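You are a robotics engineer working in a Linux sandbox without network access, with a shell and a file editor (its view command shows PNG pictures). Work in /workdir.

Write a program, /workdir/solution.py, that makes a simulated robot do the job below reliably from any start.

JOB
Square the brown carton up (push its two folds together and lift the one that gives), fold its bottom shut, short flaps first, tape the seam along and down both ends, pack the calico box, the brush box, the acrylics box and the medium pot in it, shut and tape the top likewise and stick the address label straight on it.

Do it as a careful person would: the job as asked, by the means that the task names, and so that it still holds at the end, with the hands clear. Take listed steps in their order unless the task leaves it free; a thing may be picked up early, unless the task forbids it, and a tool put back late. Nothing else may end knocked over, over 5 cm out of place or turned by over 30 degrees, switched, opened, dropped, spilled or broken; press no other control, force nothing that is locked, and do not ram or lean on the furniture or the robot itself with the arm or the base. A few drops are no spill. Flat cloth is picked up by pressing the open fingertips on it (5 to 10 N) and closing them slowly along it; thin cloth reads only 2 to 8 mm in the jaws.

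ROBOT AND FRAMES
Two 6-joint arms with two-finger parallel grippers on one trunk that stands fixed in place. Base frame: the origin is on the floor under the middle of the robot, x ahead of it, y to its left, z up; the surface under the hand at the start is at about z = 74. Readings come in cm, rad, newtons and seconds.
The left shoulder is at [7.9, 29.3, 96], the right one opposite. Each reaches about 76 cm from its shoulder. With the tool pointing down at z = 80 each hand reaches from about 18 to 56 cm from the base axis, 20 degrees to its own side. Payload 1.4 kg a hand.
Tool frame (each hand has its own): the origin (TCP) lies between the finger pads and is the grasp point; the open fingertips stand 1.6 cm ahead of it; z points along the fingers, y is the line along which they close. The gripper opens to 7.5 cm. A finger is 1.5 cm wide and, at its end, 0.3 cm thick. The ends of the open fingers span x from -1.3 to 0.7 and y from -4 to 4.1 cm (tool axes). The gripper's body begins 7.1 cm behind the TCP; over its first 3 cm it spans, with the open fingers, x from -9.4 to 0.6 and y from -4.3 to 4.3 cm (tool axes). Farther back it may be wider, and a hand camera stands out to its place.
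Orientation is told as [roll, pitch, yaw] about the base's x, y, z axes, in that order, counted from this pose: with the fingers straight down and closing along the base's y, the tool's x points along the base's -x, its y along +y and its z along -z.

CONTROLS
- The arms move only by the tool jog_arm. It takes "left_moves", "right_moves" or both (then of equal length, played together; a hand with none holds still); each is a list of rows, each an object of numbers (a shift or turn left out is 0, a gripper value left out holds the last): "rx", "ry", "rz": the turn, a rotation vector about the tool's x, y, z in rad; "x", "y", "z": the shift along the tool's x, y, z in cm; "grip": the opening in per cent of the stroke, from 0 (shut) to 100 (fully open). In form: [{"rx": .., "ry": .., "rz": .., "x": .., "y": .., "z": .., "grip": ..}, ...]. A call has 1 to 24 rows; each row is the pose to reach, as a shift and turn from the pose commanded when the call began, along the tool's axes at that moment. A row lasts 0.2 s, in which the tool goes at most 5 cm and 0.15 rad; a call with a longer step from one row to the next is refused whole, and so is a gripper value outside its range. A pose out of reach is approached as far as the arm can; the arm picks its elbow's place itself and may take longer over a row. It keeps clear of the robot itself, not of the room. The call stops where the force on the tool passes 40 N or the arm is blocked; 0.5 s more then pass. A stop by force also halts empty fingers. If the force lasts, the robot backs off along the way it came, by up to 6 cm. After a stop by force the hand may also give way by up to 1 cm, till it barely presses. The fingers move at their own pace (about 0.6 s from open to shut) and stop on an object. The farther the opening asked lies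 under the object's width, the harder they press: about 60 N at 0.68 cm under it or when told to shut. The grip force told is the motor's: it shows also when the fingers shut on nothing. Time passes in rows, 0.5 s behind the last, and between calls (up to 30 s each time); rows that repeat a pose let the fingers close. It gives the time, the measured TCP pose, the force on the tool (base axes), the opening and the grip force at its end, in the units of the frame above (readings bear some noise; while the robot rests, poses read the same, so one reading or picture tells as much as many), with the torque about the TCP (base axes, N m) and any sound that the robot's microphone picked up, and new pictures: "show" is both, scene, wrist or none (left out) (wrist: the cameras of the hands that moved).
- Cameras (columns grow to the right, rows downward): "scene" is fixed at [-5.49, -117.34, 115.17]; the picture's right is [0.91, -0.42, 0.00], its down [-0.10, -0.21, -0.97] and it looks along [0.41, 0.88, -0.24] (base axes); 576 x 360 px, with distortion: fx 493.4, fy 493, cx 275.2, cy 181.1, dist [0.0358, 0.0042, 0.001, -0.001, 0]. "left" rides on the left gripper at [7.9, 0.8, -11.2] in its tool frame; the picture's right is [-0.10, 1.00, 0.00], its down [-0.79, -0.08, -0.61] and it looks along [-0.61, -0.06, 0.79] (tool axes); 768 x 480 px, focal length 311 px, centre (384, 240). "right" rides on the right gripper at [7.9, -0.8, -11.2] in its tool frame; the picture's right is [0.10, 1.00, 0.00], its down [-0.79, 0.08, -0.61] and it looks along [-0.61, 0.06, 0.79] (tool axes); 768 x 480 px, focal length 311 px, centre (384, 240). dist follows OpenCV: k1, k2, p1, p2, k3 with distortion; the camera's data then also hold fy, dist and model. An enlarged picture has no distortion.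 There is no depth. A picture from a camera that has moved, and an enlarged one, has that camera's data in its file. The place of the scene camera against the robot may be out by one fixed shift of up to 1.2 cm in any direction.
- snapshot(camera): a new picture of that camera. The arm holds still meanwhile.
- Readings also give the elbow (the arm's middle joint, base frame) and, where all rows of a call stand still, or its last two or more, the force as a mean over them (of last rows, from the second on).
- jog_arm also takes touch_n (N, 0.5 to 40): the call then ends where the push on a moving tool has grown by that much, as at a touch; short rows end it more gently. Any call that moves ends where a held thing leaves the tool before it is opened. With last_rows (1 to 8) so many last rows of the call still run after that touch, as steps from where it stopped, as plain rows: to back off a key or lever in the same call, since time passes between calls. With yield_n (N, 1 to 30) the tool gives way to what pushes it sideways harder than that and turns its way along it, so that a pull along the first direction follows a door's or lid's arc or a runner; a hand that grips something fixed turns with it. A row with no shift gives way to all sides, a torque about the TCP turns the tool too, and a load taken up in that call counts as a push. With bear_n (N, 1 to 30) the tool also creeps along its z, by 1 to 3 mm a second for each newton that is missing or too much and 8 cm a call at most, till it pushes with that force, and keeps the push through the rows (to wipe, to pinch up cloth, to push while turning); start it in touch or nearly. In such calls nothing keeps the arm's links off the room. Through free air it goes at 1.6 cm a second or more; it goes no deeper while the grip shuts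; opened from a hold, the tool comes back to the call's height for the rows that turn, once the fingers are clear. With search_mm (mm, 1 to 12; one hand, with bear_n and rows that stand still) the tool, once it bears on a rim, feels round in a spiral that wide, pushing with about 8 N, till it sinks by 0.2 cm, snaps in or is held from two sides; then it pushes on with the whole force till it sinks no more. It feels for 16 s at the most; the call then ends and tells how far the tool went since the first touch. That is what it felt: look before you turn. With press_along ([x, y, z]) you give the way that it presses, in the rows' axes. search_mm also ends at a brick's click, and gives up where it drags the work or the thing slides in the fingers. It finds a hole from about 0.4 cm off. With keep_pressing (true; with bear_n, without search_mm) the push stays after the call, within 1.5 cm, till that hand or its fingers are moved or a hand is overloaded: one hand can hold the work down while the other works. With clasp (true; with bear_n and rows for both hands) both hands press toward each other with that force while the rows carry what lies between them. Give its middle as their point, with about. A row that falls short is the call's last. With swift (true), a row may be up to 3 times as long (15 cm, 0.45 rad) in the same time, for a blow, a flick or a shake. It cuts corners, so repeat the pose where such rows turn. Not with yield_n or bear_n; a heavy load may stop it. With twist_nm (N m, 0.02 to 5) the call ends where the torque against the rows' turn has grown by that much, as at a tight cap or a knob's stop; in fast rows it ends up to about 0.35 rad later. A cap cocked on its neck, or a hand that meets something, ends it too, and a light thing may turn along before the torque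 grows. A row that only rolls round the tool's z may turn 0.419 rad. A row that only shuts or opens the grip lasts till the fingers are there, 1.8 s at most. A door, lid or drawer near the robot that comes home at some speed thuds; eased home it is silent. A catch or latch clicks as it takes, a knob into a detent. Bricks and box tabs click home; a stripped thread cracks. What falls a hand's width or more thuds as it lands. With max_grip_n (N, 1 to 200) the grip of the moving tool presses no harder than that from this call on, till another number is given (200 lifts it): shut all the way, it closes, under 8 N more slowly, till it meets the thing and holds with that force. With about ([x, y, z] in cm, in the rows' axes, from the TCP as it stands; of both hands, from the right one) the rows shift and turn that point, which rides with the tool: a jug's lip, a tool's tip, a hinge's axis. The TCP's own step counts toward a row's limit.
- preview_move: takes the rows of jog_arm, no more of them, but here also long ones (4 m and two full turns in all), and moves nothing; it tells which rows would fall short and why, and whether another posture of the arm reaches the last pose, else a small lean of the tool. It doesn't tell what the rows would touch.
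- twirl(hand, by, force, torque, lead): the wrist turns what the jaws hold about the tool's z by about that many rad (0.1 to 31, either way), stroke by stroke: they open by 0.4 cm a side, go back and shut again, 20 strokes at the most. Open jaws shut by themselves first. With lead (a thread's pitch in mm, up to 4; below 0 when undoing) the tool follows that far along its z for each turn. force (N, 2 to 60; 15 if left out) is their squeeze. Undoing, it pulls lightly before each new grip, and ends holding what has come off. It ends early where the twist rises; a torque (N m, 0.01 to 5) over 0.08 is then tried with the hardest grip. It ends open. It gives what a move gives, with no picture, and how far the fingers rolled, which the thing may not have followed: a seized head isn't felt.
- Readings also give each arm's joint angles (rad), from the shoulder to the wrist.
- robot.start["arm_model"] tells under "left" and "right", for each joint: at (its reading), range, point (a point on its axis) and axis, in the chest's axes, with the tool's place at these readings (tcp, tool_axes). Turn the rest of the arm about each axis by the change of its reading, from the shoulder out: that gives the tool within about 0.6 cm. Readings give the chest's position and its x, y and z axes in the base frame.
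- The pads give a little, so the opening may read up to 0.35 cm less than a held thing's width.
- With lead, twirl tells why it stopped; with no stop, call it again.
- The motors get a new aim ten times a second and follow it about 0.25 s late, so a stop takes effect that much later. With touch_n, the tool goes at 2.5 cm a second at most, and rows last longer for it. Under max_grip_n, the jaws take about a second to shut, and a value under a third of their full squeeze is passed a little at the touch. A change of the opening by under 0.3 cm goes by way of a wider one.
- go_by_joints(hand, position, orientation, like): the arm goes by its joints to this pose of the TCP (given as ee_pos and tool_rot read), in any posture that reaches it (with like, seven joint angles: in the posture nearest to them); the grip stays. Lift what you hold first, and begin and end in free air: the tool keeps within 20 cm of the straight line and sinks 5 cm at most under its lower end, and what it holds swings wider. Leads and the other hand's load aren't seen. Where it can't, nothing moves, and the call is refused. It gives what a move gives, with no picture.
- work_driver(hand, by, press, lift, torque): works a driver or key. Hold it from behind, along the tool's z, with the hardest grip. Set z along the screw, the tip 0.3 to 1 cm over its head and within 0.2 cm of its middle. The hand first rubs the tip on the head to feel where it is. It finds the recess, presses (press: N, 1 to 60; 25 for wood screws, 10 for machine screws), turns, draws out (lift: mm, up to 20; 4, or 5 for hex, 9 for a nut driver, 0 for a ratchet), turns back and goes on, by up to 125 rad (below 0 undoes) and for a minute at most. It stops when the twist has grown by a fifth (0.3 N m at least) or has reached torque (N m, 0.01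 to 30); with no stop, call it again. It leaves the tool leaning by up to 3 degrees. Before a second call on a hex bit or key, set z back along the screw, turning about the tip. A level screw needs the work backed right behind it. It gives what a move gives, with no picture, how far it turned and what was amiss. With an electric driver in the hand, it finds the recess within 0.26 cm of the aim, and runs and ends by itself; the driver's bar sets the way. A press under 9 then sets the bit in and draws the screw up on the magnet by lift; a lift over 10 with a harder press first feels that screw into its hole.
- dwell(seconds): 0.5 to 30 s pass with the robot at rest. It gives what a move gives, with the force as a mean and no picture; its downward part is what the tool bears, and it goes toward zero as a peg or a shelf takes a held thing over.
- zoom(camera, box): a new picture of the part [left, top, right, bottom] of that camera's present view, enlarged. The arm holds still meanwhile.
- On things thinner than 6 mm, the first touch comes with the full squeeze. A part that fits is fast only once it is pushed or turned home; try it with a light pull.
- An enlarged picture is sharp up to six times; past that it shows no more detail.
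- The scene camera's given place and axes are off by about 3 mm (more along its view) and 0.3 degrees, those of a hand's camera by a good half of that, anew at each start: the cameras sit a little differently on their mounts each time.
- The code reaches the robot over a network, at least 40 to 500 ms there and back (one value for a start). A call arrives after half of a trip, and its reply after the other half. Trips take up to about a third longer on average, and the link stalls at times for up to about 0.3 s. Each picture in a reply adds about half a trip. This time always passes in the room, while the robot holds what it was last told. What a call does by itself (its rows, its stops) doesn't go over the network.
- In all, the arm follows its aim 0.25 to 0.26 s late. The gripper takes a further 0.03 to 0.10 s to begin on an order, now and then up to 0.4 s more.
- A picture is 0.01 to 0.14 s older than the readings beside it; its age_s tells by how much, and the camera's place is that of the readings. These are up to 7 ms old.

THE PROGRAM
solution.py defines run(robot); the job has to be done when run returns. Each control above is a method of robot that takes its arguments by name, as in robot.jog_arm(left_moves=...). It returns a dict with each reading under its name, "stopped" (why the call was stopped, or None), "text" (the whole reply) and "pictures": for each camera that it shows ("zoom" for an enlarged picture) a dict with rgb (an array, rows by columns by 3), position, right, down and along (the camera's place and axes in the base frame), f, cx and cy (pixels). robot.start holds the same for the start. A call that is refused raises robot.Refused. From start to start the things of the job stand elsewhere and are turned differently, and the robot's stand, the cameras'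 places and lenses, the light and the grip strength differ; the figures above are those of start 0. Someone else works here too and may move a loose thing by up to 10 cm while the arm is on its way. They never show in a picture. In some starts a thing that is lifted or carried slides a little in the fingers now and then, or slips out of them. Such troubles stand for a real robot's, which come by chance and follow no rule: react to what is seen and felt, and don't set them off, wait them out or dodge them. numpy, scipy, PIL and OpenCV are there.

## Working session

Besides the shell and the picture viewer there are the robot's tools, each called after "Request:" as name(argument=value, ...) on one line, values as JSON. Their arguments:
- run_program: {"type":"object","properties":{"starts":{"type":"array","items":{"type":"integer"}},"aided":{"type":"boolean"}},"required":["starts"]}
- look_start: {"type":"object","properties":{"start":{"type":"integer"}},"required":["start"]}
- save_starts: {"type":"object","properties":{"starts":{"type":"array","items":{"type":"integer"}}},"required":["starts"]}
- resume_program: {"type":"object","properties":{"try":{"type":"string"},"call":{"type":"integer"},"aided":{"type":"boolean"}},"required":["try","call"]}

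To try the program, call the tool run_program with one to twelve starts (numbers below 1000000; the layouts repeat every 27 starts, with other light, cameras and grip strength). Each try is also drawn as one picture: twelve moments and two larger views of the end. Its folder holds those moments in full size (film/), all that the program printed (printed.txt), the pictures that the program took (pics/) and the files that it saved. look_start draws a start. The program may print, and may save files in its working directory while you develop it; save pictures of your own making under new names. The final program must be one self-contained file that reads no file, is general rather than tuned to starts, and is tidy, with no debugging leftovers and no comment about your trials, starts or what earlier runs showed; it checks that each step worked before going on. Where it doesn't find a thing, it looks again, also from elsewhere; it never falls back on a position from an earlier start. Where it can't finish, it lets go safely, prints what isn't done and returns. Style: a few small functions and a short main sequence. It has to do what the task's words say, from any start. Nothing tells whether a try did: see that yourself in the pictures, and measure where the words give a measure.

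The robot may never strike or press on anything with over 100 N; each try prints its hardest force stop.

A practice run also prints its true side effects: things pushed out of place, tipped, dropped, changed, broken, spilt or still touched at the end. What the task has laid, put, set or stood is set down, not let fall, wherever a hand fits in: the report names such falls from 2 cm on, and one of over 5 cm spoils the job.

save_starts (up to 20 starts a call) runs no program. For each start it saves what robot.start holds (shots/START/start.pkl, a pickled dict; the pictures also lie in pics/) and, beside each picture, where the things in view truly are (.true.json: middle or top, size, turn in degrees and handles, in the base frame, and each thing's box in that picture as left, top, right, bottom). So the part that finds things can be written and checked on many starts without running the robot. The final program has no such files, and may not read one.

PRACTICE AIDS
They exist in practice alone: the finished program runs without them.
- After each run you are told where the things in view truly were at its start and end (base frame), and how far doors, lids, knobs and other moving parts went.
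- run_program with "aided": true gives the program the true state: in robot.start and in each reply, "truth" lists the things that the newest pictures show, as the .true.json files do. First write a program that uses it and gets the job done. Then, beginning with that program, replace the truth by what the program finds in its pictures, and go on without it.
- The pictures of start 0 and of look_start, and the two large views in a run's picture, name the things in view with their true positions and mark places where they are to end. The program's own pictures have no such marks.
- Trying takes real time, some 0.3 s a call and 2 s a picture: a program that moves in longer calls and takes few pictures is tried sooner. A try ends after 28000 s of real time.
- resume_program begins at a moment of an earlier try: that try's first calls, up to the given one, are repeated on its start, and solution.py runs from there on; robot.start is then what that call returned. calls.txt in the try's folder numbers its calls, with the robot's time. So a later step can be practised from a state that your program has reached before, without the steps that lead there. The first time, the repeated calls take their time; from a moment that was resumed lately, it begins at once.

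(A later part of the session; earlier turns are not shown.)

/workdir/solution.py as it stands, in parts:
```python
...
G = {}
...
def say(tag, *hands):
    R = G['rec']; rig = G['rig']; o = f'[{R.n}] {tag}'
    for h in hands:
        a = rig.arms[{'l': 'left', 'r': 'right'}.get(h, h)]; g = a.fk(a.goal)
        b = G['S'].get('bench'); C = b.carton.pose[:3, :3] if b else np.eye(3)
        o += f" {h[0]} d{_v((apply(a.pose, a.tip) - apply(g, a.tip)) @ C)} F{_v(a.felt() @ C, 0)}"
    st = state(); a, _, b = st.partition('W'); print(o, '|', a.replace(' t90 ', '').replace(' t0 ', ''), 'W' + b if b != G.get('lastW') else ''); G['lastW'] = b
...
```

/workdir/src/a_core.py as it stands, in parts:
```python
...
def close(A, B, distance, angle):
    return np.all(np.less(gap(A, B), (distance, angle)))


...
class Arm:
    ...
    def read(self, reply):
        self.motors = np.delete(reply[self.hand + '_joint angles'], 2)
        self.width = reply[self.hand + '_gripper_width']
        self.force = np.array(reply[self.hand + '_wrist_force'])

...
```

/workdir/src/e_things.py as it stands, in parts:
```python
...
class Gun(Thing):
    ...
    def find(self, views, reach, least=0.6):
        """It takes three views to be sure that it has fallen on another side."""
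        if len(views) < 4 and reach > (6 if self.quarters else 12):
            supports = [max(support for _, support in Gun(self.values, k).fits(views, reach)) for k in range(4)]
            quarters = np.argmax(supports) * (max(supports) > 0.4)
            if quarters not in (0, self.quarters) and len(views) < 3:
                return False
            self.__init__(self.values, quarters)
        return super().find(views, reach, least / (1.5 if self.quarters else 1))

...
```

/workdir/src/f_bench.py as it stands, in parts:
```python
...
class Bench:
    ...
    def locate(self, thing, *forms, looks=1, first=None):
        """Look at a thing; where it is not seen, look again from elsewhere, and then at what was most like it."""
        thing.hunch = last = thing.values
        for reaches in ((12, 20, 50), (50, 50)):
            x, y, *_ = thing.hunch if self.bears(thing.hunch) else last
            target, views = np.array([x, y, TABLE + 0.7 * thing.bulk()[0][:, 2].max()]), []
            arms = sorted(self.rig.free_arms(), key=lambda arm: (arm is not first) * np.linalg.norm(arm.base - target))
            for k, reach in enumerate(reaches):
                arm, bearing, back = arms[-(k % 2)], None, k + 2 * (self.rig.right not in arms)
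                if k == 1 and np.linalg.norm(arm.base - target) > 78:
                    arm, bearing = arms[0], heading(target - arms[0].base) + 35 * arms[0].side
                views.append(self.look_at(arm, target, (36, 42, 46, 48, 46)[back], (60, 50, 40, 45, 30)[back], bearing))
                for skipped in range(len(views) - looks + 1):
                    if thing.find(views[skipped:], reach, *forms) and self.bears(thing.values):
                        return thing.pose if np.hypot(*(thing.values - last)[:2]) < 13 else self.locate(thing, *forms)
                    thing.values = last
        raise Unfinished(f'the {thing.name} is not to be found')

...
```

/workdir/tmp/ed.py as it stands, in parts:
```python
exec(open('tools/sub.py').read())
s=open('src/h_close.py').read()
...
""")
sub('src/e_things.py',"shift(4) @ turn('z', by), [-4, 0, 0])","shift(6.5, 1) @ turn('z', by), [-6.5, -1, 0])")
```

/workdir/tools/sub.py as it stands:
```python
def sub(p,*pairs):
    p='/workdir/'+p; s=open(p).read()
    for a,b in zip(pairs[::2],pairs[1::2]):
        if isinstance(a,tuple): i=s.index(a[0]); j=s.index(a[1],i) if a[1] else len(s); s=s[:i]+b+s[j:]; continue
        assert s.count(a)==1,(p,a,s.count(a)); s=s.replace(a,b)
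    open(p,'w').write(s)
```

```bash
cd /workdir && grep -n "def take" -A60 src/f_bench.py && grep -n "def face_gun" -A50 src/h_close.py
```

```text
113:def take(bench, thing, arm, grasp):
114-    """Grip a thing, watching it on the way down."""
115-    rig, hand, expected, moved = bench.rig, arm.hand, thing.pose, f'the {thing.name} is no longer where it was'
116-    width = thing.size[1] + thing.slack
117-    grasp = shift(z=max(0.5 - apply(grasp, hull(width))[:, 2].min(), 0)) @ grasp
118-    bench.visit(arm, arm.within_reach(expected @ grasp @ shift(z=-9), 0.2))
119-    require(thing.find([rig.look(hand)], 4, 0.45) and close(expected, thing.pose, 3, 12), moved)
120-    rig.move(**{hand: thing.pose @ grasp @ shift(z=-4)}, grips={hand: width}, hold=2)
121-    rig.settle(hand, tries=2)
122-    require(thing is bench.gun or thing.stays(rig.look(hand)), moved)
123-    rig.move(**{hand: thing.pose @ grasp}, speed=5)
124-    rig.settle(hand, within=0.35, tries=1)
125-    rig.grip(thing.grip_force, **{hand: 0})
126-    arm.hold(thing, shift(z=arm.pose[2, 3] - TABLE - grasp[2, 3]) @ grasp)
127-    arm.check_load()
128-
129-
130-def lift_off(arm, height):
131-    """The way that eases a hand's push and raises it."""
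132-    return [(shift(z=z) @ arm.fk(arm.goal), FREE) for z in (0, height)]
133-
134-
135-def let_go(rig, arm, slack):
136-    width = arm.load.size[1] + slack
137-    arm.hold(None)
138-    rig.move(**{arm.hand: (arm.fk(arm.goal), FREE)}, grips={arm.hand: [0, 0, width, width]}, hold=4)
139-    rig.move(**{arm.hand: lift_off(arm, 5)}, hold=0)
140-
141-
142-def put_down(bench, arm, place):
143-    """Carry the held thing to a place on the table, as low as the other things allow."""
144-    rig, thing, T = bench.rig, arm.load, on_table(*place) @ arm.grasp
145-    for lift in (3, 5.5, 7.5, 10, 14, 20):
146-        if all(bench.clearance(apply(arm.fk(q), arm.extent()), thing) > 1.6 for q in arm.route(T, lift)[4:-4]):
147-            break
148-    rig.swing(**{arm.hand: shift(z=3) @ T}, over=lift)
149-    rig.move(**{arm.hand: [shift(z=0.8) @ T, shift(z=0.2) @ T, (T, -(0.5 + 0.7 * thing.weight) * UP)]}, speed=8)
150-    require(place is thing.values or arm.pose[2, 3] < T[2, 3] + 0.9, f'the {thing.name} does not come down')
151-    let_go(rig, arm, 2)
152-    thing.values = np.array(place)
153-
154-
155-def carry(bench, thing, places):
156-    """Carry a thing to the first of some places that a hand can serve; tells whether there was one."""
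157-    if plan := bench.plan(thing, places):
158-        arm, grasp, place = plan
159-        take(bench, thing, arm, grasp)
160-        put_down(bench, arm, place)
161-        bench.locate(thing)
162-    return bool(plan)
163-
164-
165-def set_aside(bench, thing, kept):
166-    """Move a thing out of some spaces, toward the left arm."""
167-    bench.locate(thing)
168-    wish = np.r_[thing.values[:2] + 8 * unit(bench.rig.left.base[:2] - thing.values[:2]), thing.values[2]]
169-    require(carry(bench, thing, bench.places(thing, wish, range(-90, 91, 15), kept + bench.others(thing), 2)),
170-            f'the {thing.name} cannot be moved out of the way')
171-
172-
173-def free_hands(bench):
241:def face_gun(bench):
242-    """Turn the tape gun's handle to the right hand; if that is far round, by steps and where there is room."""
243-    gun = bench.gun
244-    room = next(bench.places(space((-4, 4), (-4, 4)), (52, -54, 0), [0], bench.others(gun), 8), gun.crown)
245-    for _ in range(8):
246-        by, way = swivel_needed(bench, gun.values), (room - gun.crown) * [1, 1, 0]
247-        if not by:
248-            return
249-        if abs(by) > 50 and np.linalg.norm(way) > 3.5:
250-            draw_gun(bench, way)
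251-        else:
252-            swivel_gun(bench, by / np.ceil(abs(by) / 75))
253-    raise Unfinished('the tape gun is out of reach')
254-
255-
256-def roll_gun(bench):
257-    """Roll the fallen tape gun by its handle till it tips onto its next side."""
258-    rig, gun, arm = bench.rig, bench.gun, bench.rig.right
259-
260-    def rolled(angle, height):
261-        T = on_table(*plan[2]) @ turn('x', angle - 90 * gun.quarters) @ inv(gun.rest)
262-        return shift(z=TABLE + height - apply(T, gun.bulk()[1])[:, 2].min()) @ T @ arm.grasp
263-    face_gun(bench)
264-    plan = bench.plan(gun, bench.places(gun, (56, -48, -44), [0], bench.others(gun), 5))
265-    require(plan, 'there is no room to turn the tape gun over')
266-    take(bench, gun, arm, plan[1])
267-    rig.swing(right=rolled(0, 2), over=3)
268-    last = (82, 56)[gun.quarters % 2]
269-    rig.move(right=[rolled(last / 2, 1.5), rolled(last, 1), rolled(last, 0)], speed=7)
270-    arm.hold(None)
271-    rig.grip(right=7)
272-    rig.move(right=[shift(z=z) @ arm.fk(arm.goal) @ shift(z=-8) for z in (0, 6)], speed=7)
273-    gun.values = plan[2]
274-    bench.locate(gun, looks=3)
275-
276-
277-def right_gun(bench):
278-    """Find the tape gun, and get it to lie on its plate; gives its pose."""
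279-    gun = bench.gun
280-    bench.locate(gun)
281-    for _ in range(5):
282-        if not gun.quarters:
283-            return gun.pose
284-        onto_plate = 7 * (gun.quarters - 2) * gun.pose[:3, 1]
285-        landing = gun.crown + onto_plate[None]
286-        if gun.quarters % 2 and bench.is_bare(landing) and bench.clearance(landing, gun) > 4:
287-            draw_gun(bench, onto_plate)
288-        else:
289-            roll_gun(bench)
290-    raise Unfinished('the tape gun does not turn over')
291-
```

```bash
cd /workdir && cat src/header.txt | head -30; grep -n "^import\|^from" src/a_core.py; python3 - <<'E'
exec(open('tools/sub.py').read())
sub('src/e_things.py',"quarters = np.argmax(supports) * (max(supports) > 0.4)","quarters = np.argmax(np.multiply(supports, [1, 1, 1, 0.75])) * (max(supports) > 0.4)")
sub('src/h_close.py',"(52, -54, 0), [0]","(52.5, -53, 0), [0]")
sub('src/f_bench.py',"close(expected, thing.pose, 3, 12), moved)","close(expected, thing.pose, 3 + (thing is bench.gun), 12), moved)")
E
grep -n "suppress" src/*.py | head
```

```text
"""Square a carton up, fold and tape its bottom, pack four goods, fold and tape its top, and label it.

Lengths are in cm, forces in N, joint angles in rad and all other angles in degrees; poses are 4 x 4 matrices.
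The arms are calibrated on their own pictures first. The main sequence is JOB, at the end of the file.
"""
1:import contextlib
2:import copy
3:import itertools
4:import re
6:import cv2
7:import numpy as np
8:from scipy import sparse
9:from scipy.optimize import least_squares
10:from scipy.sparse.csgraph import connected_components
11:from scipy.spatial.transform import Rotation
src/a_core.py:361:        with contextlib.suppress(self.robot.Refused):
src/h_close.py:310:        with contextlib.suppress(Unfinished):
src/h_close.py:432:    with contextlib.suppress(Unfinished):
src/i_pack.py:42:    with contextlib.suppress(Unfinished):
src/z_dev.py:5:np.set_printoptions(precision=1, suppress=True, linewidth=220)
```

```bash
cd /workdir && python3 - <<'E'
exec(open('tools/sub.py').read())
sub('src/f_bench.py',"""                        return thing.pose if np.hypot(*(thing.values - last)[:2]) < 13 else self.locate(thing, *forms)
""","""                        if np.hypot(*(thing.values - last)[:2]) < 13:
                            return thing.pose
                        try:
                            return self.locate(thing, *forms)
                        except Unfinished:
                            thing.values = last
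                            raise
""")
E
cat dryall; ./go end >/dev/null 2>&1; time timeout 200 ./dryall 240 2>&1 | tail -5; ./final; python3 -m pyflakes solution.py 2>&1 | head
```

```text
#!/bin/bash
# ./dryall starts... : dry runs, two at a time, worst value per kind of message
cd /workdir; mkdir -p tmp/d; rm -f tmp/d/*
printf '%s\n' "$@" | xargs -P2 -I{} sh -c 'python3 tools/dry.py {} > tmp/d/{}.txt 2>&1'
python3 - <<'P'
import glob,re,collections
D=collections.defaultdict(dict)
for f in sorted(glob.glob('/workdir/tmp/d/*.txt'),key=lambda f:int(f.split('/')[-1][:-4])):
    s=f.split('/')[-1][:-4]
    for l in open(f):
        l=l.strip()
        if l.startswith(('##','style','end ','strip','tape ','label ','inhand','tip ')): continue
        m=re.match(r'lean (\w+):\d+ (\w+) ([\d.]+)cm (\d+)deg',l)
        if m: k=f'lean {m[1]} {m[2]}'; D[k][s]=min(D[k].get(s,(0,'')),(-int(m[4]),'' if m[3]=='0.0' else m[3]+'cm')); continue
        m=re.match(r'([\w>]+) \d+ (.*)',l)
        if not m or l.startswith('at'): print(s,l); continue
        for p in m[2].split('; '):
            w=p.split()
            if w[0]=='limit': k,v=f'{m[1]} limit {w[1]} {w[2]}',(-float(w[3]),'')
            else: k,v=f"{m[1].replace('>travel>swing','>T').replace('persevere>','')} {w[0]}",(float(w[1]),w[2])
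            D[k][s]=min(D[k].get(s,(9,'')),v)
for k,d in D.items():
    o=sorted(d.items(),key=lambda t:t[1]); print(k,f'n={len(d)}:',', '.join(f'{s}: {v[0]} {v[1]}' for s,v in o[:3]))
P
lean along_seam left n=1: 240: -10 
run_tape>along_seam LR n=1: 240: 3.1 tipA-groller
down_near_end>roll rK n=1: 240: 2.0 motor-trunk
roll_to>roll rK n=1: 240: 1.7 motor-trunk
lean lower_in right n=1: 240: -11 
2121 lines; longest 129 ; over 120: 11
python3.13: No module named pyflakes
real	1m3.156s
user	1m2.826s
sys	0m0.234s
```

```bash
cd /workdir && cp solution.py bak/solution_131.py && cp -r src bak/src_131 && grep -c "G.get\|say(" solution.py
```

```text
0
```

Request:
run_program(starts=[249,250,251,252,253,254,255,256,257,258,259,260])

```text
start 249: the program ran to its end; ended at 1463 s after 605 calls; force stops 0; side effects: none; picture: runs/131_start249/film.png
truly, at the start (base frame, cm): brown carton middle [54.5, -20.2, 74.2], turned -84.0 degrees; calico box middle [46.1, -2.7, 75.8], turned 11.0 degrees; brown carton inside top [50.3, -20.7, 81.8], turned -84.0 degrees; brush box middle [45.2, 1.6, 75.0], turned 8.0 degrees; acrylics box middle [37.4, 19.0, 75.7], turned 53.0 degrees; medium pot middle [41.9, 12.9, 75.9], turned -42.0 degrees; address label middle [58.1, 16.0, 81.5], turned -54.0 degrees; used round brush middle [27.6, 50.2, 84.1], turned -45.0 degrees; used flat brush middle [28.6, 50.6, 84.6], turned -45.0 degrees; used filbert brush middle [28.8, 51.8, 83.6], turned -45.0 degrees; brown brush pot middle [26.9, 52.3, 80.2], turned -45.0 degrees; brown carton left bottom flap middle [45.9, -17.7, 74.8], turned to 0.0 degrees (shut 90.0, open 0.0); brown carton front bottom flap middle [45.9, -21.2, 74.2], turned to 0.0 degrees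 (shut 90.0, open 0.0); brown carton left wall middle [54.1, -16.7, 74.8], turned to 2.0 degrees (shut 90.0, open 0.0); brown carton back bottom flap middle [47.6, -36.1, 75.1], turned to 0.0 degrees (shut 90.0, open 0.0); brown carton right bottom flap middle [48.4, -39.5, 74.4], turned to -0.0 degrees (shut 90.0, open 0.0)
truly, at the end (base frame, cm): brown carton middle [53.0, -11.4, 79.0], turned -40.0 degrees; address label middle [49.0, -13.1, 84.0], turned -132.0 degrees; used round brush middle [27.6, 50.2, 84.1], turned -45.0 degrees; used flat brush middle [28.6, 50.6, 84.6], turned -45.0 degrees; used filbert brush middle [28.8, 51.8, 83.6], turned -45.0 degrees; brown brush pot middle [26.9, 52.3, 80.2], turned -45.0 degrees; brown carton back top flap middle [45.5, -20.2, 83.8], turned to 90.0 degrees (shut 90.0, open 0.0); brown carton back wall middle [43.0, -23.1, 79.0], turned to 89.9 degrees (shut 90.0, open 0.0); brown carton right top flap middle [53.6, -22.0, 83.4], turned to 89.9 degrees (shut 90.0, open 0.0); brown carton front top flap middle [50.5, -14.3, 83.8], turned to 90.3 degrees (shut 90.0, open 0.0); brown carton right wall middle [56.5, -24.5, 79.0], turned to 90.1 degrees (shut 90.0, open 0.0)
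truly, parts that move: brown carton left bottom flap turns from 90 (shut) to 0 (open) degrees: 0 at the start, 0 to 109 on the way, 89.7 at the end; brown carton front bottom flap turns from 90 (shut) to 0 (open) degrees: 0 at the start, 0 to 90.3 on the way, 90 at the end; brown carton left wall turns from 90 (shut) to 0 (open) degrees: 2 at the start, 2 to 135 on the way, 90.1 at the end; brown carton back bottom flap turns from 90 (shut) to 0 (open) degrees: 0 at the start, 0 to 90.3 on the way, 90 at the end; brown carton right bottom flap turns from 90 (shut) to 0 (open) degrees: -0 at the start, -0 to 114.6 on the way, 89.7 at the end; brown carton left top flap turns from 90 (shut) to 0 (open) degrees: 0 at the start, 0 to 104.8 on the way, 89.9 at the end; brown carton front top flap turns from 90 (shut) to 0 (open) degrees: 0 at the start, 0 to 90.3 on the way, 90.3 at the end; brown carton back wall turns from 90 (shut) to 0 (open) degrees: 178 at the start, 45 to 178 on the way, 89.9 at the end
Mishap: the brush box is no longer where it was.
Mishap: the calico box is out of reach.
The carton is packed, taped and labelled.

start 250: the program ran to its end; ended at 1581 s after 635 calls; force stops 0; side effects: none; picture: runs/131_start250/film.png
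truly, at the start (base frame, cm): brown carton middle [50.8, -22.6, 74.2], turned -79.0 degrees; calico box middle [43.7, -3.3, 75.8], turned 31.0 degrees; brown carton inside top [46.6, -23.4, 81.8], turned -79.0 degrees; brush box middle [35.1, 4.4, 75.0], turned 37.0 degrees; acrylics box middle [34.3, 23.1, 75.7], turned -121.0 degrees; medium pot middle [54.6, 20.7, 75.9], turned -112.0 degrees; address label middle [59.9, 8.4, 81.5], turned -77.0 degrees; brown carton left bottom flap middle [42.0, -20.7, 74.8], turned to 0.0 degrees (shut 90.0, open 0.0); brown carton front bottom flap middle [42.3, -24.2, 74.2], turned to 0.0 degrees (shut 90.0, open 0.0); brown carton left wall middle [50.1, -19.1, 74.8], turned to 2.0 degrees (shut 90.0, open 0.0); brown carton back bottom flap middle [45.2, -38.9, 75.1], turned to 0.0 degrees (shut 90.0, open 0.0); brown carton right bottom flap middle [46.3, -42.3, 74.4], turned to -0.0 degrees (shut 90.0, open 0.0); brown carton back wall middle [53.7, -37.3, 75.1], turned to 178.0 degrees (shut 90.0, open 0.0); brown carton left top flap middle [58.2, -17.5, 74.8], turned to 0.0 degrees (shut 90.0, open 0.0); brown carton front top flap middle [59.2, -20.9, 74.2], turned to 0.0 degrees (shut 90.0, open 0.0); brown carton right wall middle [54.4, -40.7, 74.4], turned to 2.0 degrees (shut 90.0, open 0.0)
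truly, at the end (base frame, cm): brown carton middle [53.4, -11.1, 79.0], turned -39.0 degrees; address label middle [49.5, -13.0, 84.0], turned -128.0 degrees; used round brush middle [20.6, 50.2, 84.1], turned -45.0 degrees; used flat brush middle [21.6, 50.6, 84.6], turned -45.0 degrees; brown brush pot middle [19.8, 52.3, 80.2], turned -45.0 degrees; brown carton back top flap middle [45.7, -19.7, 83.8], turned to 90.0 degrees (shut 90.0, open 0.0); brown carton back wall middle [43.3, -22.7, 79.0], turned to 87.7 degrees (shut 90.0, open 0.0); brown carton left top flap middle [42.5, -12.4, 83.4], turned to 90.0 degrees (shut 90.0, open 0.0); brown carton right top flap middle [54.2, -21.4, 83.4], turned to 90.0 degrees (shut 90.0, open 0.0); brown carton back bottom flap middle [45.7, -19.7, 74.2], turned to 90.0 degrees (shut 90.0, open 0.0); brown carton front top flap middle [51.0, -14.1, 83.8], turned to 90.3 degrees (shut 90.0, open 0.0); brown carton left wall middle [39.6, -9.9, 79.0], turned to 92.3 degrees (shut 90.0, open 0.0); brown carton right wall middle [57.1, -23.9, 79.0], turned to 92.3 degrees (shut 90.0, open 0.0)
truly, parts that move: brown carton left bottom flap turns from 90 (shut) to 0 (open) degrees: 0 at the start, 0 to 108.5 on the way, 89.7 at the end; brown carton front bottom flap turns from 90 (shut) to 0 (open) degrees: 0 at the start, 0 to 90.3 on the way, 90 at the end; brown carton left wall turns from 90 (shut) to 0 (open) degrees: 2 at the start, 2 to 135 on the way, 92.3 at the end; brown carton back bottom flap turns from 90 (shut) to 0 (open) degrees: 0 at the start, -1.3 to 90.3 on the way, 90 at the end; brown carton right bottom flap turns from 90 (shut) to 0 (open) degrees: -0 at the start, -0 to 112 on the way, 89.7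 at the end; brown carton back wall turns from 90 (shut) to 0 (open) degrees: 178 at the start, 45 to 178 on the way, 87.7 at the end; brown carton left top flap turns from 90 (shut) to 0 (open) degrees: 0 at the start, 0 to 105.9 on the way, 90 at the end; brown carton front top flap turns from 90 (shut) to 0 (open) degrees: 0 at the start, -0.6 to 90.3 on the way, 90.3 at the end
Mishap: the tape does not cover the seam and both ends.
Mishap: the calico box is out of reach.
The carton is packed, taped and labelled.

start 251: the program ran to its end; ended at 2314 s after 887 calls; force stops 0; side effects: none; picture: runs/131_start251/film.png
truly, at the start (base frame, cm): brown carton middle [50.2, -14.5, 74.2], turned -93.0 degrees; calico box middle [34.5, 3.0, 75.8], turned 13.0 degrees; brown carton inside top [46.0, -14.3, 81.8], turned -93.0 degrees; brush box middle [32.8, 8.3, 75.0], turned 10.0 degrees; acrylics box middle [43.3, 19.8, 75.7], turned -145.0 degrees; medium pot middle [30.6, 24.4, 75.9], turned 175.0 degrees; address label middle [56.5, 12.6, 81.5], turned -82.0 degrees; used flat brush middle [18.0, 54.1, 84.6], turned -45.0 degrees; used round brush middle [17.0, 53.8, 84.1], turned -45.0 degrees; used filbert brush middle [18.1, 55.3, 83.6], turned -45.0 degrees; brown brush pot middle [16.2, 55.9, 80.2], turned -45.0 degrees; brown carton front bottom flap middle [41.5, -14.1, 74.2], turned to 0.0 degrees (shut 90.0, open 0.0); brown carton left bottom flap middle [42.1, -10.6, 74.8], turned to 0.0 degrees (shut 90.0, open 0.0); brown carton back bottom flap middle [40.8, -29.0, 75.1], turned to 0.0 degrees (shut 90.0, open 0.0); brown carton right bottom flap middle [41.0, -32.5, 74.4], turned to -0.0 degrees (shut 90.0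, open 0.0); brown carton left wall middle [50.3, -11.0, 74.8], turned to 2.0 degrees (shut 90.0, open 0.0)
truly, at the end (base frame, cm): brown carton middle [52.3, -10.6, 79.0], turned -41.0 degrees; address label middle [48.9, -12.2, 84.1], turned -129.0 degrees; used round brush middle [17.0, 53.8, 84.1], turned -45.0 degrees; used flat brush middle [18.0, 54.1, 84.6], turned -45.0 degrees; used filbert brush middle [18.1, 55.3, 83.6], turned -45.0 degrees; brown carton back top flap middle [44.7, -19.3, 83.8], turned to 89.8 degrees (shut 90.0, open 0.0); brown carton back wall middle [42.2, -22.2, 79.0], turned to 89.6 degrees (shut 90.0, open 0.0); brown brush pot middle [16.2, 55.9, 80.2], turned -45.0 degrees; brown carton left top flap middle [41.6, -11.6, 83.4], turned to 89.8 degrees (shut 90.0, open 0.0); brown carton right top flap middle [52.8, -21.2, 83.4], turned to 89.8 degrees (shut 90.0, open 0.0); brown carton front top flap middle [49.8, -13.5, 83.8], turned to 90.1 degrees (shut 90.0, open 0.0); brown carton back bottom flap middle [44.7, -19.3, 74.2], turned to 90.0 degrees (shut 90.0, open 0.0); brown carton left wall middle [38.8, -9.1, 79.0], turned to 90.4 degrees (shut 90.0, open 0.0); brown carton right wall middle [55.7, -23.7, 79.0], turned to 90.4 degrees (shut 90.0, open 0.0)
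truly, parts that move: brown carton front bottom flap turns from 90 (shut) to 0 (open) degrees: 0 at the start, 0 to 90.3 on the way, 90 at the end; brown carton left bottom flap turns from 90 (shut) to 0 (open) degrees: 0 at the start, 0 to 114.4 on the way, 89.7 at the end; brown carton back bottom flap turns from 90 (shut) to 0 (open) degrees: 0 at the start, -1.2 to 90.3 on the way, 90 at the end; brown carton right bottom flap turns from 90 (shut) to 0 (open) degrees: -0 at the start, -0 to 119.2 on the way, 89.7 at the end; brown carton left wall turns from 90 (shut) to 0 (open) degrees: 2 at the start, 2 to 135 on the way, 90.4 at the end; brown carton left top flap turns from 90 (shut) to 0 (open) degrees: 0 at the start, 0 to 111.6 on the way, 89.8 at the end; brown carton back wall turns from 90 (shut) to 0 (open) degrees: 178 at the start, 45 to 178 on the way, 89.6 at the end; brown carton front top flap turns from 90 (shut) to 0 (open) degrees: 0 at the start, -1.5 to 90.3 on the way, 90.1 at the end
Mishap: the acrylics box is no longer where it was.
Mishap: the tape gun is not in the fingers.
Mishap: the tape does not cover the seam and both ends.
Mishap: the tape does not cover the seam and both ends.
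Mishap: the tape does not cover the seam and both ends.
The carton is packed, taped and labelled.

start 252: the program ran to its end; ended at 1706 s after 711 calls; force stops 0; side effects: none; picture: runs/131_start252/film.png
truly, at the start (base frame, cm): brown carton middle [53.7, -18.7, 74.2], turned -81.0 degrees; calico box middle [45.6, 1.4, 75.8], turned 11.0 degrees; brown carton inside top [49.6, -19.4, 81.8], turned -81.0 degrees; brush box middle [38.0, 6.0, 75.0], turned 41.0 degrees; acrylics box middle [32.2, 22.7, 75.7], turned 101.0 degrees; medium pot middle [51.5, 18.0, 75.9], turned 67.0 degrees; address label middle [59.9, 12.6, 81.5], turned -102.0 degrees; used round brush middle [24.1, 53.8, 84.1], turned -45.0 degrees; used flat brush middle [25.1, 54.1, 84.6], turned -45.0 degrees; used filbert brush middle [25.2, 55.3, 83.6], turned -45.0 degrees; brown carton left bottom flap middle [45.0, -16.5, 74.8], turned to 0.0 degrees (shut 90.0, open 0.0); brown carton front bottom flap middle [45.2, -20.1, 74.2], turned to 0.0 degrees (shut 90.0, open 0.0); brown brush pot middle [23.3, 55.9, 80.2], turned -45.0 degrees; brown carton left wall middle [53.2, -15.2, 74.8], turned to 2.0 degrees (shut 90.0, open 0.0); brown carton back bottom flap middle [47.6, -34.9, 75.1], turned to 0.0 degrees (shut 90.0, open 0.0); brown carton right bottom flap middle [48.6, -38.3, 74.4], turned to -0.0 degrees (shut 90.0, open 0.0)
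truly, at the end (base frame, cm): brown carton middle [55.8, -10.6, 79.0], turned -40.0 degrees; address label middle [51.9, -10.6, 84.0], turned -130.0 degrees; used round brush middle [24.1, 53.8, 84.1], turned -45.0 degrees; used flat brush middle [25.1, 54.1, 84.6], turned -45.0 degrees; brown brush pot middle [23.3, 55.9, 80.2], turned -45.0 degrees; brown carton back top flap middle [48.3, -19.4, 83.8], turned to 89.9 degrees (shut 90.0, open 0.0); brown carton back wall middle [45.8, -22.3, 79.0], turned to 90.0 degrees (shut 90.0, open 0.0); brown carton left top flap middle [45.2, -11.7, 83.4], turned to 89.9 degrees (shut 90.0, open 0.0); brown carton right top flap middle [56.4, -21.2, 83.4], turned to 89.9 degrees (shut 90.0, open 0.0); brown carton back bottom flap middle [48.3, -19.4, 74.2], turned to 90.0 degrees (shut 90.0, open 0.0); brown carton left wall middle [42.3, -9.2, 79.0], turned to 90.0 degrees (shut 90.0, open 0.0); brown carton front top flap middle [53.3, -13.5, 83.8], turned to 90.2 degrees (shut 90.0, open 0.0); brown carton right wall middle [59.3, -23.7, 79.0], turned to 90.0 degrees (shut 90.0, open 0.0)
truly, parts that move: brown carton left bottom flap turns from 90 (shut) to 0 (open) degrees: 0 at the start, 0 to 113.4 on the way, 89.7 at the end; brown carton front bottom flap turns from 90 (shut) to 0 (open) degrees: 0 at the start, 0 to 90.3 on the way, 90 at the end; brown carton left wall turns from 90 (shut) to 0 (open) degrees: 2 at the start, 2 to 135 on the way, 90 at the end; brown carton back bottom flap turns from 90 (shut) to 0 (open) degrees: 0 at the start, -1.4 to 90.3 on the way, 90 at the end; brown carton right bottom flap turns from 90 (shut) to 0 (open) degrees: -0 at the start, -0 to 119.1 on the way, 89.7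 at the end; brown carton left top flap turns from 90 (shut) to 0 (open) degrees: 0 at the start, -0.2 to 109.3 on the way, 89.9 at the end; brown carton front top flap turns from 90 (shut) to 0 (open) degrees: 0 at the start, -2 to 90.2 on the way, 90.2 at the end; brown carton back wall turns from 90 (shut) to 0 (open) degrees: 178 at the start, 45 to 178 on the way, 90 at the end
Mishap: the right flap does not stay over the short ones.
Mishap: the tape does not cover the seam and both ends.
Mishap: out of reach, approached as far as the arm can: row 1 (row 1: the arm would meet the other arm; short by 2.9 cm and 0.07 rad).
The carton is packed, taped and labelled.

start 253: the program ran to its end; ended at 1317 s after 569 calls; force stops 0; side effects: none; picture: runs/131_start253/film.png
truly, at the start (base frame, cm): calico box middle [43.6, -5.1, 75.8], turned 3.0 degrees; brown carton inside top [45.6, -23.0, 81.8], turned -78.0 degrees; brush box middle [44.4, 0.4, 75.0], turned 13.0 degrees; acrylics box middle [33.1, 7.5, 75.7], turned 5.0 degrees; medium pot middle [53.3, 13.7, 75.9], turned 61.0 degrees; address label middle [60.4, 4.8, 81.5], turned -70.0 degrees; used flat brush middle [25.1, 47.0, 84.6], turned -45.0 degrees; used round brush middle [24.1, 46.7, 84.1], turned -45.0 degrees; used filbert brush middle [25.2, 48.2, 83.6], turned -45.0 degrees; brown brush pot middle [23.3, 48.8, 80.2], turned -45.0 degrees; brown carton front bottom flap middle [41.3, -23.9, 74.2], turned to 0.0 degrees (shut 90.0, open 0.0); brown carton left bottom flap middle [41.0, -20.4, 74.8], turned to 0.0 degrees (shut 90.0, open 0.0); brown carton back bottom flap middle [44.3, -38.6, 75.1], turned to 0.0 degrees (shut 90.0, open 0.0); brown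 carton right bottom flap middle [45.4, -42.0, 74.4], turned to -0.0 degrees (shut 90.0, open 0.0); brown carton left wall middle [49.0, -18.7, 74.8], turned to 2.0 degrees (shut 90.0, open 0.0); brown carton back wall middle [52.7, -36.9, 75.1], turned to 178.0 degrees (shut 90.0, open 0.0)
truly, at the end (base frame, cm): brown carton middle [53.9, -11.1, 79.0], turned -40.0 degrees; address label middle [50.0, -12.8, 84.0], turned -131.0 degrees; brown brush pot middle [23.3, 48.8, 80.2], turned -45.0 degrees; brown carton back top flap middle [46.4, -19.8, 83.8], turned to 89.9 degrees (shut 90.0, open 0.0); brown carton back wall middle [43.9, -22.7, 79.0], turned to 89.4 degrees (shut 90.0, open 0.0); brown carton left top flap middle [43.3, -12.2, 83.4], turned to 89.7 degrees (shut 90.0, open 0.0); brown carton right top flap middle [54.6, -21.6, 83.4], turned to 89.7 degrees (shut 90.0, open 0.0); brown carton front top flap middle [51.5, -14.0, 83.8], turned to 90.0 degrees (shut 90.0, open 0.0); brown carton back bottom flap middle [46.4, -19.8, 74.2], turned to 90.0 degrees (shut 90.0, open 0.0); brown carton left wall middle [40.4, -9.7, 79.0], turned to 90.6 degrees (shut 90.0, open 0.0); brown carton right wall middle [57.5, -24.1, 79.0], turned to 90.6 degrees (shut 90.0, open 0.0)
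truly, parts that move: brown carton front bottom flap turns from 90 (shut) to 0 (open) degrees: 0 at the start, 0 to 90.3 on the way, 90 at the end; brown carton left bottom flap turns from 90 (shut) to 0 (open) degrees: 0 at the start, 0 to 111.8 on the way, 89.7 at the end; brown carton back bottom flap turns from 90 (shut) to 0 (open) degrees: 0 at the start, 0 to 90.2 on the way, 90 at the end; brown carton right bottom flap turns from 90 (shut) to 0 (open) degrees: -0 at the start, -0 to 115.3 on the way, 89.7 at the end; brown carton left wall turns from 90 (shut) to 0 (open) degrees: 2 at the start, 2 to 135 on the way, 90.6 at the end; brown carton back wall turns from 90 (shut) to 0 (open) degrees: 178 at the start, 45 to 178 on the way, 89.4 at the end; brown carton left top flap turns from 90 (shut) to 0 (open) degrees: 0 at the start, 0 to 110.6 on the way, 89.7 at the end; brown carton front top flap turns from 90 (shut) to 0 (open) degrees: 0 at the start, -1.4 to 90 on the way, 90 at the end
Mishap: the calico box is out of reach.
The carton is packed, taped and labelled.

start 254: the program ran to its end; ended at 1323 s after 570 calls; force stops 0; side effects: none; picture: runs/131_start254/film.png
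truly, at the start (base frame, cm): brown carton middle [50.7, -22.5, 74.2], turned -79.0 degrees; calico box middle [44.0, 0.2, 75.8], turned 7.0 degrees; brown carton inside top [46.6, -23.3, 81.8], turned -79.0 degrees; brush box middle [36.0, -4.7, 75.0], turned -5.0 degrees; acrylics box middle [30.9, 10.3, 75.7], turned 40.0 degrees; medium pot middle [29.9, 20.7, 75.9], turned -139.0 degrees; address label middle [52.4, 11.5, 81.5], turned -50.0 degrees; brown carton left bottom flap middle [42.0, -20.6, 74.8], turned to 0.0 degrees (shut 90.0, open 0.0); brown carton front bottom flap middle [42.3, -24.2, 74.2], turned to 0.0 degrees (shut 90.0, open 0.0); brown carton left wall middle [50.1, -19.1, 74.8], turned to 2.0 degrees (shut 90.0, open 0.0); label feeder middle [55.3, 14.0, 77.7], turned -50.0 degrees; brown carton back bottom flap middle [45.1, -38.9, 75.1], turned to 0.0 degrees (shut 90.0, open 0.0); brown carton left top flap middle [58.2, -17.5, 74.8], turned to 0.0 degrees (shut 90.0, open 0.0); brown carton right bottom flap middle [46.2, -42.2, 74.4], turned to -0.0 degrees (shut 90.0, open 0.0); brown carton back wall middle [53.6, -37.2, 75.1], turned to 178.0 degrees (shut 90.0, open 0.0); brown carton front top flap middle [59.2, -20.9, 74.2], turned to 0.0 degrees (shut 90.0, open 0.0)
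truly, at the end (base frame, cm): brown carton middle [52.4, -11.0, 79.0], turned -40.0 degrees; address label middle [49.2, -12.3, 84.0], turned -130.0 degrees; used round brush middle [20.6, 50.2, 84.1], turned -45.0 degrees; used flat brush middle [21.6, 50.6, 84.6], turned -45.0 degrees; used filbert brush middle [21.7, 51.8, 83.6], turned -45.0 degrees; brown brush pot middle [19.8, 52.3, 80.2], turned -45.0 degrees; brown carton back top flap middle [44.8, -19.7, 83.8], turned to 90.0 degrees (shut 90.0, open 0.0); brown carton back wall middle [42.4, -22.6, 79.0], turned to 89.3 degrees (shut 90.0, open 0.0); brown carton right top flap middle [53.1, -21.5, 83.4], turned to 89.9 degrees (shut 90.0, open 0.0); brown carton front top flap middle [49.9, -13.9, 83.8], turned to 90.2 degrees (shut 90.0, open 0.0); brown carton back bottom flap middle [44.8, -19.7, 74.2], turned to 90.0 degrees (shut 90.0, open 0.0); brown carton left wall middle [38.8, -9.6, 79.0], turned to 90.7 degrees (shut 90.0, open 0.0); brown carton right wall middle [55.9, -24.0, 79.0], turned to 90.7 degrees (shut 90.0, open 0.0)
truly, parts that move: brown carton left bottom flap turns from 90 (shut) to 0 (open) degrees: 0 at the start, 0 to 106.7 on the way, 89.7 at the end; brown carton front bottom flap turns from 90 (shut) to 0 (open) degrees: 0 at the start, -0.1 to 90.3 on the way, 90 at the end; brown carton left wall turns from 90 (shut) to 0 (open) degrees: 2 at the start, 2 to 135 on the way, 90.7 at the end; brown carton back bottom flap turns from 90 (shut) to 0 (open) degrees: 0 at the start, -1.3 to 90.1 on the way, 90 at the end; brown carton left top flap turns from 90 (shut) to 0 (open) degrees: 0 at the start, -0.1 to 103.8 on the way, 89.9 at the end; brown carton right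 bottom flap turns from 90 (shut) to 0 (open) degrees: -0 at the start, -0 to 115.2 on the way, 89.7 at the end; brown carton back wall turns from 90 (shut) to 0 (open) degrees: 178 at the start, 45 to 178 on the way, 89.3 at the end; brown carton front top flap turns from 90 (shut) to 0 (open) degrees: 0 at the start, -1.4 to 90.2 on the way, 90.2 at the end
The carton is packed, taped and labelled.

start 255: the program ran to its end; ended at 1288 s after 543 calls; force stops 0; side effects: none; picture: runs/131_start255/film.png
truly, at the start (base frame, cm): brown carton middle [47.9, -5.0, 74.2], turned -74.0 degrees; calico box middle [40.2, 11.0, 75.8], turned 16.0 degrees; brown carton inside top [43.8, -6.1, 81.8], turned -74.0 degrees; brush box middle [38.2, 17.8, 75.0], turned 16.0 degrees; acrylics box middle [28.8, 26.2, 75.7], turned -21.0 degrees; medium pot middle [38.5, 32.8, 75.9], turned 59.0 degrees; address label middle [56.1, 21.8, 81.5], turned -74.0 degrees; brown carton left bottom flap middle [39.0, -3.9, 74.8], turned to 0.0 degrees (shut 90.0, open 0.0); brown carton front bottom flap middle [39.6, -7.4, 74.2], turned to 0.0 degrees (shut 90.0, open 0.0); brown carton left wall middle [46.9, -1.6, 74.8], turned to 2.0 degrees (shut 90.0, open 0.0); brown carton back bottom flap middle [43.7, -21.8, 75.1], turned to 0.0 degrees (shut 90.0, open 0.0); label feeder middle [59.7, 22.9, 77.7], turned -74.0 degrees; brown carton right bottom flap middle [45.1, -25.0, 74.4], turned to -0.0 degrees (shut 90.0, open 0.0); brown carton back wall middle [52.0, -19.4, 75.1], turned to 178.0 degrees (shut 90.0, open 0.0); brown carton left top flap middle [54.8, 0.7, 74.8], turned to 0.0 degrees (shut 90.0, open 0.0); brown carton front top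 flap middle [56.2, -2.6, 74.2], turned to 0.0 degrees (shut 90.0, open 0.0)
truly, at the end (base frame, cm): brown carton middle [52.7, -9.8, 79.0], turned -42.0 degrees; address label middle [49.4, -10.8, 84.0], turned -131.0 degrees; brown carton back top flap middle [44.9, -18.3, 83.8], turned to 90.0 degrees (shut 90.0, open 0.0); brown carton back wall middle [42.4, -21.2, 79.0], turned to 89.5 degrees (shut 90.0, open 0.0); brown carton left top flap middle [42.0, -10.6, 83.4], turned to 89.9 degrees (shut 90.0, open 0.0); brown carton right top flap middle [53.1, -20.4, 83.4], turned to 89.9 degrees (shut 90.0, open 0.0); brown carton back bottom flap middle [44.9, -18.3, 74.2], turned to 90.0 degrees (shut 90.0, open 0.0); brown carton front top flap middle [50.2, -12.7, 83.8], turned to 90.2 degrees (shut 90.0, open 0.0); brown brush pot middle [19.8, 66.5, 80.2], turned -45.0 degrees; brown carton left wall middle [39.2, -8.0, 79.0], turned to 90.5 degrees (shut 90.0, open 0.0); brown carton right wall middle [55.9, -23.0, 79.0], turned to 90.5 degrees (shut 90.0, open 0.0)
truly, parts that move: brown carton left bottom flap turns from 90 (shut) to 0 (open) degrees: 0 at the start, 0 to 107.5 on the way, 89.7 at the end; brown carton front bottom flap turns from 90 (shut) to 0 (open) degrees: 0 at the start, -0.6 to 90.3 on the way, 90 at the end; brown carton left wall turns from 90 (shut) to 0 (open) degrees: 2 at the start, 2 to 135 on the way, 90.5 at the end; brown carton back bottom flap turns from 90 (shut) to 0 (open) degrees: 0 at the start, -16.9 to 90.3 on the way, 90 at the end; brown carton right bottom flap turns from 90 (shut) to 0 (open) degrees: -0 at the start, -0 to 112.5 on the way, 89.7 at the end; brown carton back wall turns from 90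 (shut) to 0 (open) degrees: 178 at the start, 45 to 178 on the way, 89.5 at the end; brown carton left top flap turns from 90 (shut) to 0 (open) degrees: 0 at the start, -1.9 to 102.2 on the way, 89.9 at the end; brown carton front top flap turns from 90 (shut) to 0 (open) degrees: 0 at the start, -9.5 to 90.3 on the way, 90.2 at the end
Mishap: a short flap does not fold.
The carton is packed, taped and labelled.

start 256: the program ran to its end; ended at 1468 s after 556 calls; force stops 0; side effects: none; picture: runs/131_start256/film.png
truly, at the start (base frame, cm): brown carton middle [49.5, -22.4, 74.2], turned -78.0 degrees; calico box middle [43.4, -2.2, 75.8], turned 30.0 degrees; brown carton inside top [45.4, -23.3, 81.8], turned -78.0 degrees; brush box middle [39.3, 4.8, 75.0], turned 29.0 degrees; acrylics box middle [28.0, 14.3, 75.7], turned 6.0 degrees; medium pot middle [35.9, 23.1, 75.9], turned -129.0 degrees; address label middle [58.7, 9.2, 81.5], turned -65.0 degrees; used flat brush middle [21.6, 50.6, 84.6], turned -45.0 degrees; used round brush middle [20.6, 50.2, 84.1], turned -45.0 degrees; used filbert brush middle [21.7, 51.8, 83.6], turned -45.0 degrees; brown brush pot middle [19.8, 52.3, 80.2], turned -45.0 degrees; brown carton left bottom flap middle [40.7, -20.6, 74.8], turned to 0.0 degrees (shut 90.0, open 0.0); brown carton front bottom flap middle [41.1, -24.2, 74.2], turned to 0.0 degrees (shut 90.0, open 0.0); brown carton left wall middle [48.8, -19.0, 74.8], turned to 2.0 degrees (shut 90.0, open 0.0); brown carton back bottom flap middle [44.1, -38.8, 75.1], turned to 0.0 degrees (shut 90.0, open 0.0); brown carton right bottom flap middle [45.1, -42.2, 74.4], turned to -0.0 degrees (shut 90.0, open 0.0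)
truly, at the end (base frame, cm): brown carton middle [52.7, -10.8, 79.0], turned -37.0 degrees; address label middle [49.6, -12.4, 84.0], turned -127.0 degrees; used round brush middle [20.6, 50.2, 84.1], turned -45.0 degrees; used flat brush middle [21.6, 50.6, 84.6], turned -45.0 degrees; brown carton back top flap middle [45.4, -19.7, 83.8], turned to 89.9 degrees (shut 90.0, open 0.0); brown brush pot middle [19.8, 52.3, 80.2], turned -45.0 degrees; brown carton back wall middle [43.2, -22.8, 79.0], turned to 88.0 degrees (shut 90.0, open 0.0); brown carton left top flap middle [42.0, -12.5, 83.4], turned to 89.9 degrees (shut 90.0, open 0.0); brown carton right top flap middle [53.9, -21.1, 83.4], turned to 89.9 degrees (shut 90.0, open 0.0); brown carton front top flap middle [50.5, -13.9, 83.8], turned to 90.2 degrees (shut 90.0, open 0.0); brown carton back bottom flap middle [45.4, -19.7, 74.2], turned to 90.0 degrees (shut 90.0, open 0.0); brown carton left wall middle [39.0, -10.1, 79.0], turned to 92.0 degrees (shut 90.0, open 0.0); brown carton right wall middle [56.9, -23.5, 79.0], turned to 92.0 degrees (shut 90.0, open 0.0)
truly, parts that move: brown carton left bottom flap turns from 90 (shut) to 0 (open) degrees: 0 at the start, 0 to 109.4 on the way, 89.7 at the end; brown carton front bottom flap turns from 90 (shut) to 0 (open) degrees: 0 at the start, 0 to 90.3 on the way, 90 at the end; brown carton left wall turns from 90 (shut) to 0 (open) degrees: 2 at the start, 2 to 135 on the way, 92 at the end; brown carton back bottom flap turns from 90 (shut) to 0 (open) degrees: 0 at the start, -2 to 90.3 on the way, 90 at the end; brown carton right bottom flap turns from 90 (shut) to 0 (open) degrees: -0 at the start, -0 to 117.4 on the way, 89.7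 at the end; brown carton left top flap turns from 90 (shut) to 0 (open) degrees: 0 at the start, 0 to 107.3 on the way, 89.9 at the end; brown carton front top flap turns from 90 (shut) to 0 (open) degrees: 0 at the start, -1.1 to 90.2 on the way, 90.2 at the end; brown carton back wall turns from 90 (shut) to 0 (open) degrees: 178 at the start, 45 to 178 on the way, 88 at the end
The carton is packed, taped and labelled.

start 257: the program ran to its end; ended at 1528 s after 730 calls; force stops 0; side effects: none; picture: runs/131_start257/film.png
truly, at the start (base frame, cm): brown carton middle [49.8, -10.3, 74.2], turned -69.0 degrees; calico box middle [33.9, 1.6, 75.8], turned 24.0 degrees; brown carton inside top [45.9, -11.8, 81.8], turned -69.0 degrees; brush box middle [37.5, 8.3, 75.0], turned 28.0 degrees; acrylics box middle [30.9, 19.8, 75.7], turned 64.0 degrees; medium pot middle [39.5, 27.0, 75.9], turned 97.0 degrees; address label middle [53.5, 16.1, 81.5], turned -94.0 degrees; brown carton left bottom flap middle [40.9, -10.0, 74.8], turned to 0.0 degrees (shut 90.0, open 0.0); brown carton front bottom flap middle [41.8, -13.4, 74.2], turned to 0.0 degrees (shut 90.0, open 0.0); brown carton left wall middle [48.6, -7.0, 74.8], turned to 2.0 degrees (shut 90.0, open 0.0); label feeder middle [57.2, 15.8, 77.7], turned -94.0 degrees; brown carton back bottom flap middle [47.1, -27.4, 75.1], turned to 0.0 degrees (shut 90.0, open 0.0); brown carton right bottom flap middle [48.8, -30.5, 74.4], turned to -0.0 degrees (shut 90.0, open 0.0); brown carton left top flap middle [56.3, -4.1, 74.8], turned to 0.0 degrees (shut 90.0, open 0.0); brown carton back wall middle [55.2, -24.3, 75.1], turned to 178.0 degrees (shut 90.0, open 0.0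); brown carton front top flap middle [57.9, -7.2, 74.2], turned to 0.0 degrees (shut 90.0, open 0.0)
truly, at the end (base frame, cm): brown carton middle [53.4, -11.4, 79.0], turned -38.0 degrees; address label middle [50.1, -12.6, 84.0], turned -128.0 degrees; used round brush middle [17.0, 53.8, 84.1], turned -45.0 degrees; used flat brush middle [18.0, 54.1, 84.6], turned -45.0 degrees; used filbert brush middle [18.1, 55.3, 83.6], turned -45.0 degrees; brown carton back top flap middle [46.1, -20.3, 83.8], turned to 89.8 degrees (shut 90.0, open 0.0); brown carton back wall middle [43.7, -23.3, 79.0], turned to 89.1 degrees (shut 90.0, open 0.0); brown brush pot middle [16.2, 55.9, 80.2], turned -45.0 degrees; brown carton left top flap middle [42.8, -12.8, 83.4], turned to 89.7 degrees (shut 90.0, open 0.0); brown carton right top flap middle [54.4, -21.8, 83.4], turned to 89.7 degrees (shut 90.0, open 0.0); brown carton front top flap middle [51.1, -14.4, 83.8], turned to 90.0 degrees (shut 90.0, open 0.0); brown carton back bottom flap middle [46.1, -20.3, 74.2], turned to 90.0 degrees (shut 90.0, open 0.0); brown carton left wall middle [39.8, -10.4, 79.0], turned to 90.9 degrees (shut 90.0, open 0.0); brown carton right wall middle [57.4, -24.2, 79.0], turned to 90.9 degrees (shut 90.0, open 0.0)
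truly, parts that move: brown carton left bottom flap turns from 90 (shut) to 0 (open) degrees: 0 at the start, 0 to 108.3 on the way, 89.7 at the end; brown carton front bottom flap turns from 90 (shut) to 0 (open) degrees: 0 at the start, 0 to 90.3 on the way, 90 at the end; brown carton left wall turns from 90 (shut) to 0 (open) degrees: 2 at the start, 2 to 135 on the way, 90.9 at the end; brown carton back bottom flap turns from 90 (shut) to 0 (open) degrees: 0 at the start, -1.3 to 90.3 on the way, 90 at the end; brown carton right bottom flap turns from 90 (shut) to 0 (open) degrees: -0 at the start, -0 to 119.6 on the way, 89.7 at the end; brown carton left top flap turns from 90 (shut) to 0 (open) degrees: 0 at the start, 0 to 109.8 on the way, 89.7 at the end; brown carton back wall turns from 90 (shut) to 0 (open) degrees: 178 at the start, 45 to 178 on the way, 89.1 at the end; brown carton front top flap turns from 90 (shut) to 0 (open) degrees: 0 at the start, -0.3 to 90 on the way, 90 at the end
Mishap: out of reach, approached as far as the arm can: row 1 (row 1: the arm would meet the robot's body; short by 3.5 cm and 0.07 rad).
The carton is packed, taped and labelled.

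start 258: the program ran to its end; ended at 1697 s after 665 calls; force stops 0; side effects: none; picture: runs/131_start258/film.png
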